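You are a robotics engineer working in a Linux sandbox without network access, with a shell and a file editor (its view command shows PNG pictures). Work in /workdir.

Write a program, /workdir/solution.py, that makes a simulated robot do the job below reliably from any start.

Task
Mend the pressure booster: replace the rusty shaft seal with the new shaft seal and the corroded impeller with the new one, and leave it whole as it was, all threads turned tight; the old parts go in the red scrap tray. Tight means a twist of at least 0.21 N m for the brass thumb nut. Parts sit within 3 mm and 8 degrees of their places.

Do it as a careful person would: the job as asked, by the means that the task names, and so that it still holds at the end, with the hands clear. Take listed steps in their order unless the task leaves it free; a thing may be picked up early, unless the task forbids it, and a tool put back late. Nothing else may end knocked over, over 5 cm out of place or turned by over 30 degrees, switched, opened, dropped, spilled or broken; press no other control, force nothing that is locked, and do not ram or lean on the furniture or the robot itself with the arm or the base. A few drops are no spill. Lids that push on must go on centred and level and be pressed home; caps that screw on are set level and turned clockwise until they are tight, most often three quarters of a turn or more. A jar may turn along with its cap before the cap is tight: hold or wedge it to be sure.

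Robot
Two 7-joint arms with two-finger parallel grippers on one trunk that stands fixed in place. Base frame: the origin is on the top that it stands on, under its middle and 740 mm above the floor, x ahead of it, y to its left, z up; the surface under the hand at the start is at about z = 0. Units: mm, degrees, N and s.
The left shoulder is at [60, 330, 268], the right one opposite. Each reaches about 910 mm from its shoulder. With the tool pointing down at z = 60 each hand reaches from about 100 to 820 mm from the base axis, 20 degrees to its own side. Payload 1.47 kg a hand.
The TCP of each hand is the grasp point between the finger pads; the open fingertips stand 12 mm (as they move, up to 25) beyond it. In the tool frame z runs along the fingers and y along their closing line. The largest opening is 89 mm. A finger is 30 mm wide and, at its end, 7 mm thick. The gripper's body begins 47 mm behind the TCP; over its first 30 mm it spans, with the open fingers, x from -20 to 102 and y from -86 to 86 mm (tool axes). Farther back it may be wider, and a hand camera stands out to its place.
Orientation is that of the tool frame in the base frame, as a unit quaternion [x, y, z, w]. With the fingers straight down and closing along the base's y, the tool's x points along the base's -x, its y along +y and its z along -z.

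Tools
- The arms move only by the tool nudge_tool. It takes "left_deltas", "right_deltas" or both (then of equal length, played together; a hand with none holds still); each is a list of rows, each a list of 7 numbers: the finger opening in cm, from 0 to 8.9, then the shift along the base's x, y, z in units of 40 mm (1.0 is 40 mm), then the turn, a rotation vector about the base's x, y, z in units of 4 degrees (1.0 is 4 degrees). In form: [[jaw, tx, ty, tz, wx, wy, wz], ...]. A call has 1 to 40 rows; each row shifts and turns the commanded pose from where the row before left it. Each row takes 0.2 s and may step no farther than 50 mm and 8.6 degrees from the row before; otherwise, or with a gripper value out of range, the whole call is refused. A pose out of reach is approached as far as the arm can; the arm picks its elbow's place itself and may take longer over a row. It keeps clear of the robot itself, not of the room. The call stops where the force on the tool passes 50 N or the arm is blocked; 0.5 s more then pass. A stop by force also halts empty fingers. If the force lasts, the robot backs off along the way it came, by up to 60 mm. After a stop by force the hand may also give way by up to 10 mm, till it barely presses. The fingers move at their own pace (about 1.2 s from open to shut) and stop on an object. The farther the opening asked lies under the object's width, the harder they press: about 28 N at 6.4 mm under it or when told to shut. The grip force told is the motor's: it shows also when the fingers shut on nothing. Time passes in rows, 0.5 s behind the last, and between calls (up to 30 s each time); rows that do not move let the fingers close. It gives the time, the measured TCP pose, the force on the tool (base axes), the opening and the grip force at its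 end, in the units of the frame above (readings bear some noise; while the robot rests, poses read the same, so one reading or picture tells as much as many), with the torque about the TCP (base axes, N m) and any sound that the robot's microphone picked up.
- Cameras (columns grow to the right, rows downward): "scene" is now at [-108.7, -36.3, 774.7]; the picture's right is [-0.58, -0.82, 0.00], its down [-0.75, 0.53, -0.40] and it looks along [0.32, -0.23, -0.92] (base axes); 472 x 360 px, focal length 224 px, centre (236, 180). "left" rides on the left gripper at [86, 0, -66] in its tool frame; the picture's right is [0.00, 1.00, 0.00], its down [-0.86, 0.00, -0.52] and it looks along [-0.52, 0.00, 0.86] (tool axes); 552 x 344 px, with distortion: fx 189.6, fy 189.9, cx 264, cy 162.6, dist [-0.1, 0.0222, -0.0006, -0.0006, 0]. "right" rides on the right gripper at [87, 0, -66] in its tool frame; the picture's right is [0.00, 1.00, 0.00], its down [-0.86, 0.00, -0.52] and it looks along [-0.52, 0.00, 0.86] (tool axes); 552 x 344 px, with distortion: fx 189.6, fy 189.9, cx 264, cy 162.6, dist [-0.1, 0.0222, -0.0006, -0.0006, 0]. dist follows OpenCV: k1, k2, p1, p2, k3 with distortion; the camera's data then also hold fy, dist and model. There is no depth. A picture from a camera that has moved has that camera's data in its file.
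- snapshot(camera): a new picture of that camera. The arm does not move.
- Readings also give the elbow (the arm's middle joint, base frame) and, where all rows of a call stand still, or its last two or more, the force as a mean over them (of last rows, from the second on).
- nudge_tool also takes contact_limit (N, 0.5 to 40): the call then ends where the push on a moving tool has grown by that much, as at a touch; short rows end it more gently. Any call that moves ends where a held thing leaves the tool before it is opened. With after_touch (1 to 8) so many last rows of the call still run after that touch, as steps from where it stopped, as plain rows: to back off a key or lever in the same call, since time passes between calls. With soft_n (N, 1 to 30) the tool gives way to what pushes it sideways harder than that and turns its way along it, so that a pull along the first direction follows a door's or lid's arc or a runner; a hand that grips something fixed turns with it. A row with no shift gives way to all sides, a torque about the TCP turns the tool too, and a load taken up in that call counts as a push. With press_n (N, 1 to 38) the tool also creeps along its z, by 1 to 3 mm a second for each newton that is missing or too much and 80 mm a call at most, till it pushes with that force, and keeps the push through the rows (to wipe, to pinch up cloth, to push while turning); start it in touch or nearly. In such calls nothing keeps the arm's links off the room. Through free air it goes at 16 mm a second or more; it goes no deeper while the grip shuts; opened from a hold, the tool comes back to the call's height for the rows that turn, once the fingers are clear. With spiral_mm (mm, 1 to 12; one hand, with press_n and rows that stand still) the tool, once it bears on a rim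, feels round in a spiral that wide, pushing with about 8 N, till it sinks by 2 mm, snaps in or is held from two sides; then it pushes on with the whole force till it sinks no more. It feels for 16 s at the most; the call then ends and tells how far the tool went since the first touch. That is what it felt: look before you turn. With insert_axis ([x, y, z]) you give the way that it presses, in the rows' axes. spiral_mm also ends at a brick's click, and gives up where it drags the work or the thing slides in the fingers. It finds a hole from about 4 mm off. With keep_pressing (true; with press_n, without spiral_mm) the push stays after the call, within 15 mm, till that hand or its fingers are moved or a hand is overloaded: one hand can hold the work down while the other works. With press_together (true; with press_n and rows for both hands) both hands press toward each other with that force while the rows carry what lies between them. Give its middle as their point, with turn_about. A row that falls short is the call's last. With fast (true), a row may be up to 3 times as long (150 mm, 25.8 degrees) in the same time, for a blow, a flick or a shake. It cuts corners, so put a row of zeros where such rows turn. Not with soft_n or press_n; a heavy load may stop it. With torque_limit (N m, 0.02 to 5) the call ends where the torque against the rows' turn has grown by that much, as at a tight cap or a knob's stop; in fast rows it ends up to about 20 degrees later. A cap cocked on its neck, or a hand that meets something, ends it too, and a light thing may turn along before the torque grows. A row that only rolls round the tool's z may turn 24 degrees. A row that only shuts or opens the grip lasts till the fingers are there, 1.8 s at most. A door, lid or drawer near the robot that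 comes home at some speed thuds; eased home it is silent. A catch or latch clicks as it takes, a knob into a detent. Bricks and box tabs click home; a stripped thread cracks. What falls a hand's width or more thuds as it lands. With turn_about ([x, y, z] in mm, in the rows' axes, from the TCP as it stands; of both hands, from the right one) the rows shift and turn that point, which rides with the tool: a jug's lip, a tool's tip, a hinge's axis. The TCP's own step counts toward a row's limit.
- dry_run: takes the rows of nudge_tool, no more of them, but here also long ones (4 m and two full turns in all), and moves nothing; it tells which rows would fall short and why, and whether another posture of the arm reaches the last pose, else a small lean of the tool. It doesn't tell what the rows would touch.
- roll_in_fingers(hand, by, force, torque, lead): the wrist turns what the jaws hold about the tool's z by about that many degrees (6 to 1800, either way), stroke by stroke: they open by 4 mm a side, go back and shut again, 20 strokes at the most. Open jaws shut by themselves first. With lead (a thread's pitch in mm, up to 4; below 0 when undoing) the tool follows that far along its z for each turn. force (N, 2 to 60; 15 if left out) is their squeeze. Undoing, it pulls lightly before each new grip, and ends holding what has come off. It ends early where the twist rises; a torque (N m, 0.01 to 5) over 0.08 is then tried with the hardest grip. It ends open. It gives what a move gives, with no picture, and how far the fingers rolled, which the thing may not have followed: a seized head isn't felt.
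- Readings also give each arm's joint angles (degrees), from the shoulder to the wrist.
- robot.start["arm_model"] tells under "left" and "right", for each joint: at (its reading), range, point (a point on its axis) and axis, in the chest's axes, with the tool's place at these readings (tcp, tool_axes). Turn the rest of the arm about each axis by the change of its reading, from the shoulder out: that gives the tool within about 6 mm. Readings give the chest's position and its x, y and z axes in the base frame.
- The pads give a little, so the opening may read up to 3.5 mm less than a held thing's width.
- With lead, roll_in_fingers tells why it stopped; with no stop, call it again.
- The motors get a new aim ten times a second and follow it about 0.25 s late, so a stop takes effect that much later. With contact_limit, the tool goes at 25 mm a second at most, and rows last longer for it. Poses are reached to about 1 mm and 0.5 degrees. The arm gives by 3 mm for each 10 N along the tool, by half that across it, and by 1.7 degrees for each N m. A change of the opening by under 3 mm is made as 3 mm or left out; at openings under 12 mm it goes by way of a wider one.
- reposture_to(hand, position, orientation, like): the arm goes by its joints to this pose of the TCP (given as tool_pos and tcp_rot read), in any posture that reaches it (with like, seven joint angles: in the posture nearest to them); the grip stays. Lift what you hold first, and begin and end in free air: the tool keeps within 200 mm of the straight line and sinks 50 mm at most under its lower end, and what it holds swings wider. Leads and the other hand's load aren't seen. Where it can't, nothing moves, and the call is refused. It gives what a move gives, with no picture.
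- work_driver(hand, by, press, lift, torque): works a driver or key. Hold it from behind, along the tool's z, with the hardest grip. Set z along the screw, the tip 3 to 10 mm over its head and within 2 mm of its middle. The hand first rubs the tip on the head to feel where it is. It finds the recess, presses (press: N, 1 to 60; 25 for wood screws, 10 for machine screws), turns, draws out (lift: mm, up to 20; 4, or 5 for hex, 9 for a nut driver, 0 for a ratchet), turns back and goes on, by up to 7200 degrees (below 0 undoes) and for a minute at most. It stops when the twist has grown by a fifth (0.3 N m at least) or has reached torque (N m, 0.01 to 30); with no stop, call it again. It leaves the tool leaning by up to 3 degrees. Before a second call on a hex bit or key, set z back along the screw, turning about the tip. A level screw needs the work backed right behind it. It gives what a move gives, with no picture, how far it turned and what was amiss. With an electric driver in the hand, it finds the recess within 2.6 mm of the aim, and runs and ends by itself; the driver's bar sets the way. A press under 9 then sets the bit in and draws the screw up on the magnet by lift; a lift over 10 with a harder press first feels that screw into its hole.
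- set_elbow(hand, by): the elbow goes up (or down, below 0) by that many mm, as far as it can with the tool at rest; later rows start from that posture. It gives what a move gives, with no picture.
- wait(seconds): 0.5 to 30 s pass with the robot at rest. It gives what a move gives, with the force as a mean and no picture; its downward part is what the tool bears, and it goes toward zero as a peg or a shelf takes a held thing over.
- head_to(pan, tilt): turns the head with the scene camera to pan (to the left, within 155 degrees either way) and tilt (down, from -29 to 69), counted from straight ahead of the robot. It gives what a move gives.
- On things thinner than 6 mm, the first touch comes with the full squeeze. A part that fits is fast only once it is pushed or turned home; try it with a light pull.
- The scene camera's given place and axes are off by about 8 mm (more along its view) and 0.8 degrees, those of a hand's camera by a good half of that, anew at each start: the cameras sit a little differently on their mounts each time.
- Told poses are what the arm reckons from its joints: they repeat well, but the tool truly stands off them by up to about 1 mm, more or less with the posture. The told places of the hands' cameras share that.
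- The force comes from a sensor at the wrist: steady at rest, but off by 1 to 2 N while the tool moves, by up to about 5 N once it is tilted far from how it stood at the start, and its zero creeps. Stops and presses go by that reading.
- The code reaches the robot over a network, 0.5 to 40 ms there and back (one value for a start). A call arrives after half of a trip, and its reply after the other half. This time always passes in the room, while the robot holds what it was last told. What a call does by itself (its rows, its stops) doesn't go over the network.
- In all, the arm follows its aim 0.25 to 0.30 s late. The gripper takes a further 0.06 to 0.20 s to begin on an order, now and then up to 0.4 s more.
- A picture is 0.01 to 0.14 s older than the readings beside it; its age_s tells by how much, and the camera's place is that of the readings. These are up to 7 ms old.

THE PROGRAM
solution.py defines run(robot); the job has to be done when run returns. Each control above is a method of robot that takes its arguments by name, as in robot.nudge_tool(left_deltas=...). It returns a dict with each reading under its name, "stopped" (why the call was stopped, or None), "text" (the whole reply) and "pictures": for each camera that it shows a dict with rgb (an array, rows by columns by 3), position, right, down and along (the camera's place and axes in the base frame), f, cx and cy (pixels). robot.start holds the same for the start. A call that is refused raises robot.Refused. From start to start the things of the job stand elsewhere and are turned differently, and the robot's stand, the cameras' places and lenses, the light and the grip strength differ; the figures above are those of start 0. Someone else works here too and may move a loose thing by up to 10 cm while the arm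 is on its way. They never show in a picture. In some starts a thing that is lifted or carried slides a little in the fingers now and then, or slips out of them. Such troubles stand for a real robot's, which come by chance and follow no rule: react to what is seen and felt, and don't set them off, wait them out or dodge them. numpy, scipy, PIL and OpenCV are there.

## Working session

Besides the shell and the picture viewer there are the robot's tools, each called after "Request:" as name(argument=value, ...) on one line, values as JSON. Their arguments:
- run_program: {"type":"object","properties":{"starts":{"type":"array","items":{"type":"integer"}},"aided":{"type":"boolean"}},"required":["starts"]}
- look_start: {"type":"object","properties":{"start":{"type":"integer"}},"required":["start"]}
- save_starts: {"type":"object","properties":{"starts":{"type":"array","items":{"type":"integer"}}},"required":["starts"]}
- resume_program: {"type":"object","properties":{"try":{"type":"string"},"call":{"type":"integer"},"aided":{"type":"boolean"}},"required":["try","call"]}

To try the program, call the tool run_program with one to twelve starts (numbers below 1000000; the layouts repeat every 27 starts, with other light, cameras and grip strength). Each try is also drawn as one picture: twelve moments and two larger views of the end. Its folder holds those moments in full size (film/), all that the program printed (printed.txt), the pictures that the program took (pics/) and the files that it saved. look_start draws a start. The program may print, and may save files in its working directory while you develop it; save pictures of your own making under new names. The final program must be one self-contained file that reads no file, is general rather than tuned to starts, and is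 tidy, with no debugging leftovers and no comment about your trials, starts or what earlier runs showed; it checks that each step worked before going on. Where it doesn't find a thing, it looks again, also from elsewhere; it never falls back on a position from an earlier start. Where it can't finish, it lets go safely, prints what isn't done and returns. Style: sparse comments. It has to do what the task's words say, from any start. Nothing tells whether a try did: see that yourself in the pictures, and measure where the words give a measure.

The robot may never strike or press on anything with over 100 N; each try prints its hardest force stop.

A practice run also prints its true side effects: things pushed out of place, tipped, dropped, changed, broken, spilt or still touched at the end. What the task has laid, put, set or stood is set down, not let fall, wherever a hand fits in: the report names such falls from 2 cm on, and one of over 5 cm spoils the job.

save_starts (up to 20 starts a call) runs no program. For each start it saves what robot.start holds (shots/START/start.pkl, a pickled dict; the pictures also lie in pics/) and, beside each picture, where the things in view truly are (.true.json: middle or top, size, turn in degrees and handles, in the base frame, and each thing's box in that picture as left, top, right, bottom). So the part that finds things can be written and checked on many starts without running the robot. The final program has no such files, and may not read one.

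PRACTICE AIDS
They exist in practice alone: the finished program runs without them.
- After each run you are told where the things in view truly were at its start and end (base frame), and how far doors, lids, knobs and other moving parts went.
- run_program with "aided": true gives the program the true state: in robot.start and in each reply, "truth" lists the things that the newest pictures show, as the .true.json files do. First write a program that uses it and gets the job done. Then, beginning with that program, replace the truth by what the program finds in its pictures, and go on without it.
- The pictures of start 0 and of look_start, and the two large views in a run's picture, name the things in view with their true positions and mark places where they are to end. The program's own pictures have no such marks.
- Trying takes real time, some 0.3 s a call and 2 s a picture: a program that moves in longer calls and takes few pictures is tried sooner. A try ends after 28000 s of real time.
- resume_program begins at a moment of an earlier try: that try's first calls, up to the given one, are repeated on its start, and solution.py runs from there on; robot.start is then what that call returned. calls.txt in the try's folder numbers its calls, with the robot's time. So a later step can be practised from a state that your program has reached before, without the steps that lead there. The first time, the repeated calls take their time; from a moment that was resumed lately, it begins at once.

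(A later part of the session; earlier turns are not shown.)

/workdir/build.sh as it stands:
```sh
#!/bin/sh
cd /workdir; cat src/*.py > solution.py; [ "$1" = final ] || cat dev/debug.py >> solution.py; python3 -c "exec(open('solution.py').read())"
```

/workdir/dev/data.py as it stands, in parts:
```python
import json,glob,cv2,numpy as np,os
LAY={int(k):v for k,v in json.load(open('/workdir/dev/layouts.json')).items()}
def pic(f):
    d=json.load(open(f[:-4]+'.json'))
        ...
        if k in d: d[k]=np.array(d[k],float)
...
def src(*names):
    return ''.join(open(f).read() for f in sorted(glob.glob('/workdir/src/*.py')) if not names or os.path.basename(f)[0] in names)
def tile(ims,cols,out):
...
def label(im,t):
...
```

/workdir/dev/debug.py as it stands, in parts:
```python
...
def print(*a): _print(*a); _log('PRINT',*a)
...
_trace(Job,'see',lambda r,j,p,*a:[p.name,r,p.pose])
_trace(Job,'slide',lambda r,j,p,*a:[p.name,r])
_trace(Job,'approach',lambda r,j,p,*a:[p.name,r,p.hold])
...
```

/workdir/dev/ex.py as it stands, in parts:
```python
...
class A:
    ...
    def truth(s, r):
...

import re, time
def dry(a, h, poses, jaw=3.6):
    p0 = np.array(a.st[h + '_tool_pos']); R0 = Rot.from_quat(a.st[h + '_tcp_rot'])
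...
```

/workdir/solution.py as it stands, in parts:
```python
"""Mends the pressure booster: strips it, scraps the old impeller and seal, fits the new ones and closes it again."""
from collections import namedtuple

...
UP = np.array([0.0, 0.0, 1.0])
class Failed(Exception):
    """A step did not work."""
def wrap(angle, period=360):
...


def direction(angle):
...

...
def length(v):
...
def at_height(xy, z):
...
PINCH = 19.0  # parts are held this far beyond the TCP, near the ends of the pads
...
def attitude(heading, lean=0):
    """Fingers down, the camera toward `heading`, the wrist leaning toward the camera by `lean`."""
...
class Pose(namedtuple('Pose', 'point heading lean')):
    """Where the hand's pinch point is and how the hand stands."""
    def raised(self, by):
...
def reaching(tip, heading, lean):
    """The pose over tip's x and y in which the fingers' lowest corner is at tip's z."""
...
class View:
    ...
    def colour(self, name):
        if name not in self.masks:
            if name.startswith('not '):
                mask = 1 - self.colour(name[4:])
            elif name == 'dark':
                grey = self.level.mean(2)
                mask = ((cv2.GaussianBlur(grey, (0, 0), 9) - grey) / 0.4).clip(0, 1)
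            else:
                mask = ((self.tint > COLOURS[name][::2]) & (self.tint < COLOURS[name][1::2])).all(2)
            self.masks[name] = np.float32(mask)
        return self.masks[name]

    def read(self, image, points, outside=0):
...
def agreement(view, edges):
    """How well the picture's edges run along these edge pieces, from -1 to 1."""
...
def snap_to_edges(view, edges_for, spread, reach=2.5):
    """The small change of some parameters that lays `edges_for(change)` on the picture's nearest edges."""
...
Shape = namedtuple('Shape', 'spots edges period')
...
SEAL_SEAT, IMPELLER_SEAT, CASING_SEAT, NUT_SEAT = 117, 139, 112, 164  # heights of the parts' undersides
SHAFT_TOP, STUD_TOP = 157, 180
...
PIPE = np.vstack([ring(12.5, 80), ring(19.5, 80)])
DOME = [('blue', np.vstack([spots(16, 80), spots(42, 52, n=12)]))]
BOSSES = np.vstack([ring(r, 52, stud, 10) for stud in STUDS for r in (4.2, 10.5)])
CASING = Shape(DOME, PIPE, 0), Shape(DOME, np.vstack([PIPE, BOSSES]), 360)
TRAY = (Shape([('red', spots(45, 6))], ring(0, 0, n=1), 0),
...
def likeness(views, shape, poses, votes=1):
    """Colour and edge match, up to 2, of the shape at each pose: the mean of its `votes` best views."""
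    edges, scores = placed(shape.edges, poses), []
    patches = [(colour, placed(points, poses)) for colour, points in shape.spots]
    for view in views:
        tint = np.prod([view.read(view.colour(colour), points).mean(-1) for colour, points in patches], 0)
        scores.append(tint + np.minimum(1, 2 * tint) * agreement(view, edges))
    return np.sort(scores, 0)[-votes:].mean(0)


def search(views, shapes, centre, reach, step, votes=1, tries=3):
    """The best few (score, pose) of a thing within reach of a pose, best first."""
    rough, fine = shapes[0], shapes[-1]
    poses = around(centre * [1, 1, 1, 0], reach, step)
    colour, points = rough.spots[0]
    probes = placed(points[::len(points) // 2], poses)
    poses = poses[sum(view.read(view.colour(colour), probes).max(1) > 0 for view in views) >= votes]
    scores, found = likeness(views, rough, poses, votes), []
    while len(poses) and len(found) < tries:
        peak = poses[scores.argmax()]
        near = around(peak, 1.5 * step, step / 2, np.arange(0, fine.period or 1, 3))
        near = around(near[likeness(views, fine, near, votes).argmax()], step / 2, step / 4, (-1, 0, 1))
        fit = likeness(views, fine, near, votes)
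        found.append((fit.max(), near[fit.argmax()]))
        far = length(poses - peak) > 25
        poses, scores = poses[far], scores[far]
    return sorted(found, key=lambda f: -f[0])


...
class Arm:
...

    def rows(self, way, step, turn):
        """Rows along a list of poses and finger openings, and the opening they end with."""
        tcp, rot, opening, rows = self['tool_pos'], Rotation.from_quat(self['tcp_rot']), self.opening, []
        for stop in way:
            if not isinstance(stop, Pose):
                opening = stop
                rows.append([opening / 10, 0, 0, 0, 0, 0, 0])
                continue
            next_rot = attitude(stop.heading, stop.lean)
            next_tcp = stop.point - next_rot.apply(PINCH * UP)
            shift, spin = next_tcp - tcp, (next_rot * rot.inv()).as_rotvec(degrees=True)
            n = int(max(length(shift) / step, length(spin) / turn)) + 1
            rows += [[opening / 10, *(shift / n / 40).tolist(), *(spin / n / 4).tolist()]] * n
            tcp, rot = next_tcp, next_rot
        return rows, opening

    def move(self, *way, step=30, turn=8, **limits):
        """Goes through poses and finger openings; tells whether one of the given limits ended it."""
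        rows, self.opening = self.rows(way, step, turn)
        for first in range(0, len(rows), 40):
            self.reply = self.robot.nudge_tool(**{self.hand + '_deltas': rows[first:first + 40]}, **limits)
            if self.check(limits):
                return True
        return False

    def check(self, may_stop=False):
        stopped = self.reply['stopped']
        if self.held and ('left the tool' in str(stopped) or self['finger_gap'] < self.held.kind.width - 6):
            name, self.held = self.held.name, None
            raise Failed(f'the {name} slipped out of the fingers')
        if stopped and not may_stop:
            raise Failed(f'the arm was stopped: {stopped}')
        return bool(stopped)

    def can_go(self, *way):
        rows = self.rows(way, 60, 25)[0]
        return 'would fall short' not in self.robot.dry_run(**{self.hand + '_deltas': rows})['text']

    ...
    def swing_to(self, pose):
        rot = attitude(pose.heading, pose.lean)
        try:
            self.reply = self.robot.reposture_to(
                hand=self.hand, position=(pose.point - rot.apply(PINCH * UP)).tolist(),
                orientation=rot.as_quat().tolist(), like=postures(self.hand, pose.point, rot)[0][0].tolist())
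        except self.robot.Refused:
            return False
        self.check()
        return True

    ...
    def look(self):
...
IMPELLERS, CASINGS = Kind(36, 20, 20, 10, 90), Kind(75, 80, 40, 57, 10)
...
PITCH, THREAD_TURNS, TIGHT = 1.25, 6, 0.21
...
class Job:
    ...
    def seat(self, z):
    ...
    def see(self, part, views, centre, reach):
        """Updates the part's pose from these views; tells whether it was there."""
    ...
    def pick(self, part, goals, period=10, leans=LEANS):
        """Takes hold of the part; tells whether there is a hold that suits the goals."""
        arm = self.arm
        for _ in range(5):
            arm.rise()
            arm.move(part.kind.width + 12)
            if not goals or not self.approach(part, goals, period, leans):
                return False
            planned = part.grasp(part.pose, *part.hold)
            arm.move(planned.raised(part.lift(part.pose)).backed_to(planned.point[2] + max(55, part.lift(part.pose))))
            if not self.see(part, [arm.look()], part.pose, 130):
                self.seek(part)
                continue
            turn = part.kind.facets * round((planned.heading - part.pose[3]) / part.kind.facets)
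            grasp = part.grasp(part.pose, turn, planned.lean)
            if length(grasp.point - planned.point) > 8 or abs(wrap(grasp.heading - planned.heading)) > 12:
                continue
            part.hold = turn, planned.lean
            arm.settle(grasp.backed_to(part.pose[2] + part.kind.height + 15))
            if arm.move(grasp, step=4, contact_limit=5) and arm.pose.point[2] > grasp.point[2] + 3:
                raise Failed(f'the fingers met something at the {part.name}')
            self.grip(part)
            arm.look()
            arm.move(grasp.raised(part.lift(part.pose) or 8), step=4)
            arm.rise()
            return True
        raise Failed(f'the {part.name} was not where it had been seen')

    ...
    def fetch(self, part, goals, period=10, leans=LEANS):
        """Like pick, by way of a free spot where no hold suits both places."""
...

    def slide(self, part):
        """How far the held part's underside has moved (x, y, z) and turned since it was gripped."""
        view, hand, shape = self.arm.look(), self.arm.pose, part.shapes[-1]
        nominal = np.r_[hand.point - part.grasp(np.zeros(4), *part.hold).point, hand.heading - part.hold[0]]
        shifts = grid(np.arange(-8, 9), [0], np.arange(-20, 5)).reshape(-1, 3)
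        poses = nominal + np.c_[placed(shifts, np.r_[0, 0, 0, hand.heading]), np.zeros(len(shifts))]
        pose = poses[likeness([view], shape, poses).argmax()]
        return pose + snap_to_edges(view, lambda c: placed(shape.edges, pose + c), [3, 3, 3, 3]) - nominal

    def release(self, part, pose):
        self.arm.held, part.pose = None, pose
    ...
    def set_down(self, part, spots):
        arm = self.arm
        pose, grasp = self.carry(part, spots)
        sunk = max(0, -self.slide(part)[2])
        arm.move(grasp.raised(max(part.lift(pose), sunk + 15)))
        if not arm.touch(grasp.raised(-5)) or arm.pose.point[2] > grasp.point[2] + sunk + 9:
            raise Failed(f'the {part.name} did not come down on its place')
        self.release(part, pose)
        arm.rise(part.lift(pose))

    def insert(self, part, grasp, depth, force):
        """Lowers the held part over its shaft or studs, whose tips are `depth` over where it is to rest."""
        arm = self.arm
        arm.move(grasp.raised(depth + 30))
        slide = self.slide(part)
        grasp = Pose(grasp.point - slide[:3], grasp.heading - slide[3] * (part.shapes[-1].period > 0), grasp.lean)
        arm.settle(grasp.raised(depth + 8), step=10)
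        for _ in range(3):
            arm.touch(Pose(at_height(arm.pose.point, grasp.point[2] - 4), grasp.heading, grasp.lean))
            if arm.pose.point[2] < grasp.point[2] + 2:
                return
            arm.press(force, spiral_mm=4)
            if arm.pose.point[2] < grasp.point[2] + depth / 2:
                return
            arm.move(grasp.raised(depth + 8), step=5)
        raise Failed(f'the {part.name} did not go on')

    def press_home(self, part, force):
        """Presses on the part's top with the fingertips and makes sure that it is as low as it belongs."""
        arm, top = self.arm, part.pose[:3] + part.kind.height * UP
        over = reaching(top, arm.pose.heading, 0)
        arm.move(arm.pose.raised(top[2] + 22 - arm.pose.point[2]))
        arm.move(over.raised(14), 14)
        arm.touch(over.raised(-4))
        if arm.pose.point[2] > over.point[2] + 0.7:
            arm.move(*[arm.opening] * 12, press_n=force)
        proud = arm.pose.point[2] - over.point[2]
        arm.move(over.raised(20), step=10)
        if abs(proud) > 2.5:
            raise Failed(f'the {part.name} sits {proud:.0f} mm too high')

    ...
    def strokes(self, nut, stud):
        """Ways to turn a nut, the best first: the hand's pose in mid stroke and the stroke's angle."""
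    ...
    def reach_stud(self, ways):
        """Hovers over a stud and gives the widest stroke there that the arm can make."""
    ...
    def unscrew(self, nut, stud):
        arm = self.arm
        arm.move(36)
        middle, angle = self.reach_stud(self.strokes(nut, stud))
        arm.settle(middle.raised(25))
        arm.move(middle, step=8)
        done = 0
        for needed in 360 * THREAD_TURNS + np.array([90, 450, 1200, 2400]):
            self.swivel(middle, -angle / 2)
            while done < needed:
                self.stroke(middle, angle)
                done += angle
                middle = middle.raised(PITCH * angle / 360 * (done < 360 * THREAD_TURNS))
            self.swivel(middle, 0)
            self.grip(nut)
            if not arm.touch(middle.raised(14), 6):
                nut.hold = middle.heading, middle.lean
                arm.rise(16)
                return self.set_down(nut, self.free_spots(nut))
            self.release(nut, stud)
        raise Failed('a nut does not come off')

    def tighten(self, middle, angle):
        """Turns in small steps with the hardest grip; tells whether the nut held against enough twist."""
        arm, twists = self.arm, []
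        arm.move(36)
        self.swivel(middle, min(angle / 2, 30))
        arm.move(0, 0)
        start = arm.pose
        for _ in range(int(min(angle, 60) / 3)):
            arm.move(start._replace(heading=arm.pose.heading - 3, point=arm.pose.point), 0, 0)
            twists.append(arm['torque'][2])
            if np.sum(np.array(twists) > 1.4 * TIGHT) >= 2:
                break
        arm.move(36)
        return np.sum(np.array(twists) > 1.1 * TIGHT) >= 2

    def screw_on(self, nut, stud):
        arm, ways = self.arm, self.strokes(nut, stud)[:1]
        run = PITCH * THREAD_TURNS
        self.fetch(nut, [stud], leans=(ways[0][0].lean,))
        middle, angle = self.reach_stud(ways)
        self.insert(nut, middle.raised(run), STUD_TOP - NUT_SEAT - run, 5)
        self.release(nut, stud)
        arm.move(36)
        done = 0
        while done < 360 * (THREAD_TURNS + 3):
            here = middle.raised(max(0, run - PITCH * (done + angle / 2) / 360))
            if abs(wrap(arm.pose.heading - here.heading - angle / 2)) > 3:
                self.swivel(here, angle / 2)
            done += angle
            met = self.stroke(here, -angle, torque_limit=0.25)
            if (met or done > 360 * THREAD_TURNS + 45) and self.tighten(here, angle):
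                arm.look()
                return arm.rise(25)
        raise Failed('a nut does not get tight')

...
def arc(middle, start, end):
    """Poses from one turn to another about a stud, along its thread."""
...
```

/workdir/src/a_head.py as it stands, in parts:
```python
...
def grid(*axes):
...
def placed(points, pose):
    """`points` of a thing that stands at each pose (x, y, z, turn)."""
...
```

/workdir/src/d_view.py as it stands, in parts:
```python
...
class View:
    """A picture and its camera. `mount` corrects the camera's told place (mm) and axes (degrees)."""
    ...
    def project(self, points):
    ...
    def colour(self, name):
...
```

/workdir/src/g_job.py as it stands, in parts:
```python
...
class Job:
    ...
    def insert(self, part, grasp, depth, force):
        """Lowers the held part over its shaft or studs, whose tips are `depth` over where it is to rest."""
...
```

```bash
cd /workdir && cat >> dev/data.py <<'EOF'
def snaps(pattern):
    out=[]
    for d in sorted(glob.glob('/workdir/runs/'+pattern)):
        if not os.path.exists(d+'/snaps.jsonl'): continue
        S=[json.loads(l) for l in open(d+'/snaps.jsonl')]
        fs=[f for f in sorted(glob.glob(d+'/pics/*.png'),key=lambda f:int(os.path.basename(f).split('_')[0])) if '/000_' not in f]
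        if len(fs)!=len(S): print('count differs',d,len(fs),len(S))
        for s,f in zip(S,fs): s['file']=f; s['run']=os.path.basename(d); out.append(s)
    return out
EOF
cat > /tmp/a.py <<'EOF'
import sys; sys.path.insert(0,'/workdir/dev')
from data import *
exec(src(*'abcde'))
S=[s for s in snaps('023*') if s['part']=='casing' and 'look_round' not in s['where']]
ims=[]
for s in [S[0]]+S[2:6]+S[8:12]:
    v=View(pic(s['file']),np.array(s['mount']))
    im=cv2.imread(s['file']); m=v.colour('blue')>0
    e=cv2.morphologyEx(np.uint8(m),cv2.MORPH_GRADIENT,np.ones((2,2)))>0; im[e]=(0,0,255)
    ims.append(label(im[:300,80:470],f"{s['run'][4:]} {s['n']} {s['where'][-20:]}"))
tile(ims,3,'v/a.png')
EOF
python3 /tmp/a.py
```

```text
(no output)
```

View /workdir/v/a.png

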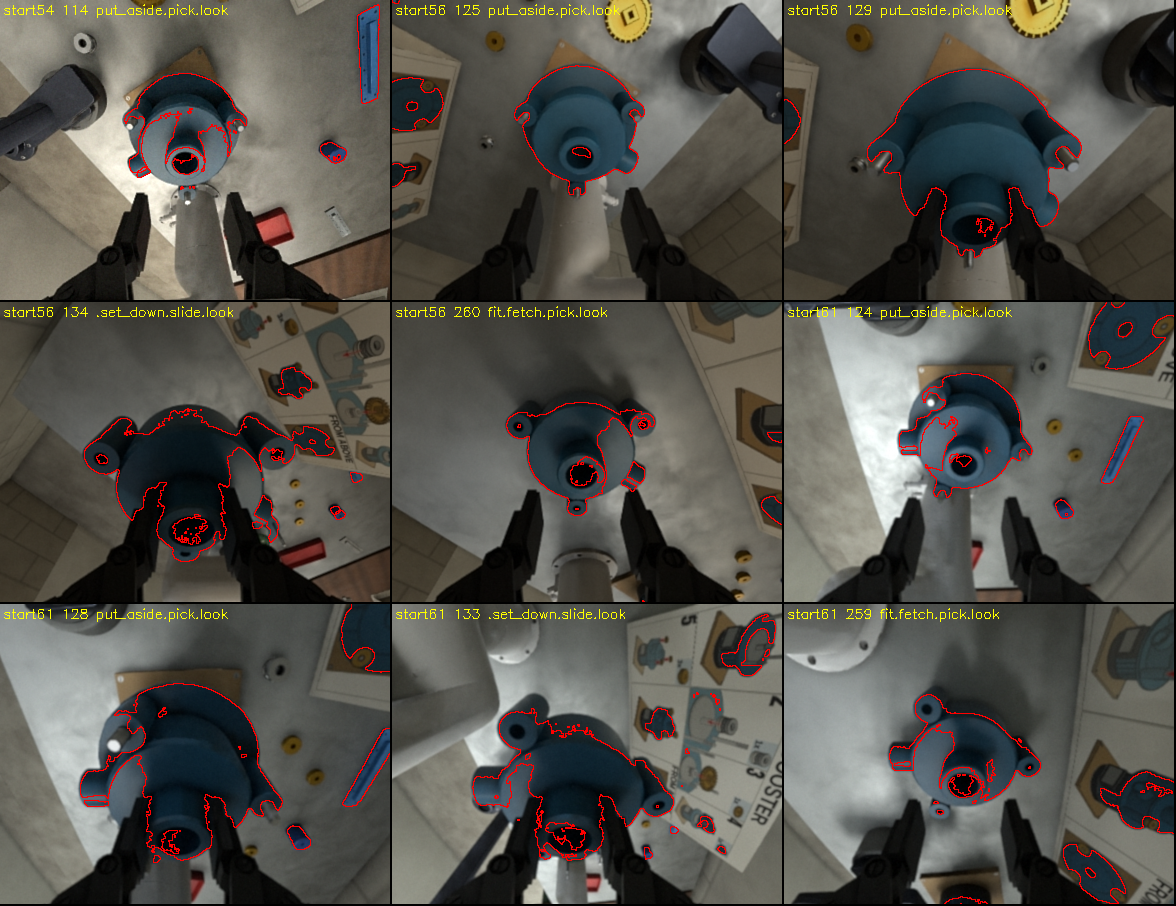

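```bash
cd /workdir && cat > /tmp/a.py <<'EOF'
import sys; sys.path.insert(0,'/workdir/dev')
from data import *
exec(src(*'abcde'))
S=[s for s in snaps('023*') if s['part']=='casing' and 'look_round' not in s['where']]
ims=[]
for s in [S[0],S[4],S[5],S[8],S[10],S[11]]:
    v=View(pic(s['file']),np.array(s['mount']))
    b=-(v.tint[...,0]+v.tint[...,1])
    im=cv2.applyColorMap(np.uint8((b/0.4).clip(0,1)*255),cv2.COLORMAP_JET)
    t=[t for t in s['truth'] if 'casing' in t['name']][0]
    pose=np.r_[t['centre'][:2],t['foot_top_z'][0],t['yaw']+90]
    for p in v.project(placed(grid([-58,-70],[-6,6],[36]).reshape(-1,3),pose)): cv2.circle(im,tuple(int(x) for x in p.round()),1,(255,255,255),-1)
    ims.append(label(im[50:280,130:400],f"{s['run'][4:]} {s['n']}"))
tile(ims,3,'v/a.png')
EOF
python3 /tmp/a.py
```

```text
(no output)
```

View /workdir/v/a.png

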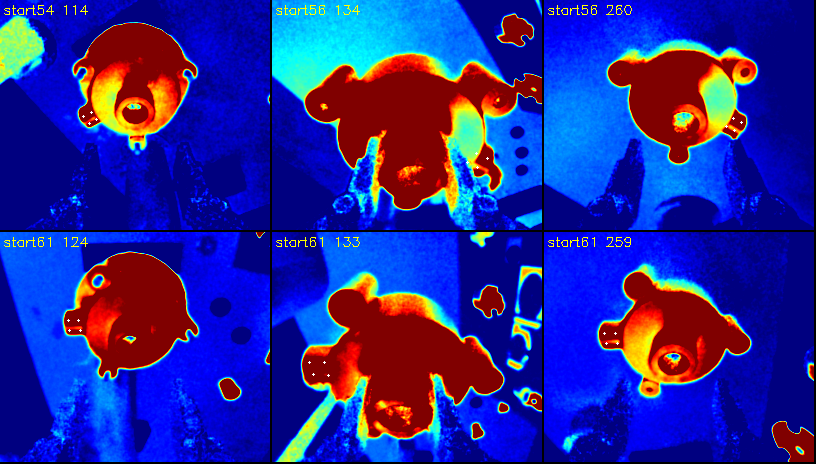

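```bash
cd /workdir && cat > dev/ed.py <<'EOF'
import glob
def rep(old,new,n=1):
    hits=[f for f in glob.glob('/workdir/src/*.py') if old in open(f).read()]
    assert len(hits)==1,(old,hits)
    s=open(hits[0]).read(); assert s.count(old)==n,(old,s.count(old))
    open(hits[0],'w').write(s.replace(old,new))
def fn(name,new):
    "replace a function or method by name"
    import re
    for f in glob.glob('/workdir/src/*.py'):
        s=open(f).read(); m=re.search(r'^( *)def '+name+r'\(',s,re.M)
        if not m: continue
        ind=len(m.group(1)); lines=s[m.start():].split('\n'); k=1
        while k<len(lines) and (not lines[k].strip() or len(lines[k])-len(lines[k].lstrip())>ind): k+=1
        while not lines[k-1].strip(): k-=1
        old='\n'.join(lines[:k]); rest=s[m.start()+len(old):]
        open(f,'w').write(s[:m.start()]+new.strip('\n')+(rest if new else rest.lstrip('\n'))); return
    raise KeyError(name)
EOF
cat > /tmp/e.py <<'EOF'
import sys; sys.path.insert(0,'/workdir/dev')
from ed import *
rep("""            elif name == 'dark':""","""            elif name == 'bluish':
                mask = ((-self.tint.sum(2) - 0.1) / 0.12).clip(0, 1)
            elif name == 'dark':""")
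rep("DOME = [('blue', ","DOME = [('bluish', ")
rep("CASING = Shape(DOME, PIPE, 0), Shape(DOME, np.vstack([PIPE, BOSSES]), 360)",
"OUTLET = [('bluish', grid([-60, -70], [-6, 6], [36]).reshape(-1, 3))]\nCASING = Shape(DOME, PIPE, 0), Shape(DOME + OUTLET, np.vstack([PIPE, BOSSES]), 360)")
rep("""    edges, scores = placed(shape.edges, poses), []
""","""    if len(poses) > 2000:
        return np.concatenate([likeness(views, shape, half, votes) for half in np.array_split(poses, 2)])
    edges, scores = placed(shape.edges, poses), []
""")
rep("probes).max(1) > 0 for","probes).max(1) > 0.25 for")
fn('rows','''
    def rows(self, way, step, turn):
        """Rows along a list of poses and finger openings, each with the index of the one it leads to."""
        tcp, rot, opening, rows = self['tool_pos'], Rotation.from_quat(self['tcp_rot']), self.opening, []
        for index, stop in enumerate(way):
            if not isinstance(stop, Pose):
                opening = stop
                rows.append((index, [opening / 10, 0, 0, 0, 0, 0, 0]))
                continue
            next_rot = attitude(stop.heading, stop.lean)
            next_tcp = stop.point - next_rot.apply(PINCH * UP)
            shift, spin = next_tcp - tcp, (next_rot * rot.inv()).as_rotvec(degrees=True)
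            n = int(max(length(shift) / step, length(spin) / turn)) + 1
            rows += [(index, [opening / 10, *(shift / n / 40).tolist(), *(spin / n / 4).tolist()])] * n
            tcp, rot = next_tcp, next_rot
        return rows
''')
fn('move','''
    def move(self, *way, step=30, turn=8, **limits):
        """Goes through poses and finger openings; tells whether one of the given limits ended it."""
        while way:
            indices, rows = zip(*self.rows(way, step, turn))
            self.reply = self.robot.nudge_tool(**{self.hand + '_deltas': list(rows[:40])}, **limits)
            self.check_hold()
            stopped, done = self.reply['stopped'], min(40, len(rows))
            self.opening = 10 * rows[done - 1][0]
            if stopped and 'left the tool' in stopped:  # nothing is held: the fingers came off what they touched
                done = int(re.search(r'\\d+', stopped).group()) - 1
            elif stopped and limits.keys() - {'fast'}:
                return True
            elif stopped:
                raise Failed(f'the arm {stopped}')
            way = way[indices[done]:] if done < len(rows) else ()
        return False
''')
fn('check','''
    def check_hold(self):
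        if self.held and self['finger_gap'] < self.held.kind.width - 6:
            name, self.held = self.held.name, None
            raise Failed(f'the {name} slipped out of the fingers')
''')
rep("rows = self.rows(way, 60, 25)[0]","rows = [row for _, row in self.rows(way, 60, 25)]")
rep("""        self.check()
        return True""","""        self.check_hold()
        if self.reply['stopped']:
            raise Failed(f"the arm {self.reply['stopped']}")
        return True""")
rep("from collections import namedtuple","import re\nfrom collections import namedtuple")
fn('slide','''
    def slide(self, part):
        """How far the held part has sunk and turned in the fingers."""
        view, hand, shape = self.arm.look(), self.arm.pose, part.shapes[-1]
        nominal = np.r_[hand.point - part.grasp(np.zeros(4), *part.hold).point, hand.heading - part.hold[0]]
        poses = nominal - np.outer(np.arange(-3, 20, 0.5), [0, 0, 1, 0])
        pose = poses[agreement(view, placed(shape.edges, poses)).argmax()]
        pose = pose + snap_to_edges(view, lambda c: placed(shape.edges, pose + c), [0.3, 1, 3, 3])
        return nominal[2] - pose[2], (pose[3] - nominal[3]) * (shape.period > 0)
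''')
rep("sunk = max(0, -self.slide(part)[2])","sunk = max(0, self.slide(part)[0])")
rep("""        slide = self.slide(part)
        grasp = Pose(grasp.point - slide[:3], grasp.heading - slide[3] * (part.shapes[-1].period > 0), grasp.lean)
""","""        sunk, twisted = self.slide(part)
        grasp = grasp.raised(sunk)._replace(heading=grasp.heading - twisted)
""")
rep("""            if not self.see(part, [arm.look()], part.pose, 130):""","""            view = arm.look()
            if (part.pose[2] < 100 or part.kind is IMPELLERS) and not self.see(part, [view], part.pose, 130):""")
rep("over.point[2] + 0.7:","over.point[2] + 1.3 and force:")
fn('stroke','''
    def stroke(self, middle, start, end):
        """Grips, turns along the thread and lets go."""
        self.swivel(middle, start, 18, *arc(middle, start, end)[1:], 18, 36)
''')
fn('swivel','''
    def swivel(self, middle, to, *then):
        now = wrap(self.arm.pose.heading - middle.heading)
        self.arm.move(*arc(middle, now, to)[1:], *then, turn=24, fast=True)
''')
rep("""            self.swivel(middle, -angle / 2)
            while done < needed:
                self.stroke(middle, angle)""","""            while done < needed:
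                self.stroke(middle, -angle / 2, angle / 2)""")
fn('tighten','''
    def tighten(self, middle, angle):
        """A slow stroke with the hardest grip; tells whether the nut held against enough twist."""
        arm, twists = self.arm, [0]
        self.swivel(middle, angle / 2, 0, 0)
        if arm.move(*arc(middle, angle / 2, -angle / 2)[1:], turn=4, torque_limit=0.12):
            while max(twists) < 1.45 * TIGHT and len(twists) < 20 and wrap(arm.pose.heading - middle.heading) > -angle / 2:
                arm.move(middle._replace(heading=arm.pose.heading - 2.5, point=arm.pose.point), 0, 0)
                twists.append(arm['torque'][2])
        arm.move(36)
        return max(twists) > 1.2 * TIGHT
''')
fn('screw_on','''
    def screw_on(self, nut, stud):
        arm, ways = self.arm, self.strokes(nut, stud)[:1]
        run = PITCH * THREAD_TURNS
        self.fetch(nut, [stud], leans=(ways[0][0].lean,))
        middle, angle = self.reach_stud(ways)
        self.insert(nut, middle.raised(run), STUD_TOP - NUT_SEAT - run, 5)
        self.release(nut, stud)
        arm.move(36)
        left = 360 * THREAD_TURNS
        while left > 65:
            by = min(angle, left - 45)
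            self.stroke(middle.raised(PITCH * (left - by / 2) / 360), by / 2, -by / 2)
            left -= by
        if not any(self.tighten(middle, angle) for _ in range(int(1000 / angle))):
            raise Failed('a nut does not get tight')
        self.swivel(middle, 0)
        self.press_home(nut, 0, middle.lean)
''')
rep("def press_home(self, part, force):","def press_home(self, part, force, lean=0):")
rep("over = reaching(top, arm.pose.heading, 0)","over = reaching(top - at_height(15 * np.sign(lean) * direction(arm.pose.heading), 0), arm.pose.heading, lean)")
EOF
python3 /tmp/e.py; sed -i "s/_trace(Job,'slide',lambda r,j,p,\*a:\[p.name,r\])/_trace(Job,'slide',lambda r,j,p,*a:[p.name,*r])/" dev/debug.py; ./build.sh; python3 - <<'EOF'
exec(open('/workdir/solution.py').read())
R=attitude(0,18)
print(R.apply([[15,0,5.5],[-15,0,5.5]]))
EOF
```

```text
[[ 1.25662543e+01 -1.53892231e-15 -9.86606576e+00]
 [-1.59654412e+01  1.95520265e-15 -5.95555924e-01]]
```

```bash
cd /workdir && sed -i 's/at_height(15 \* np.sign(lean)/at_height(5 * np.sign(lean)/' src/g_job.py && ./build.sh
```

```text
(no output)
```

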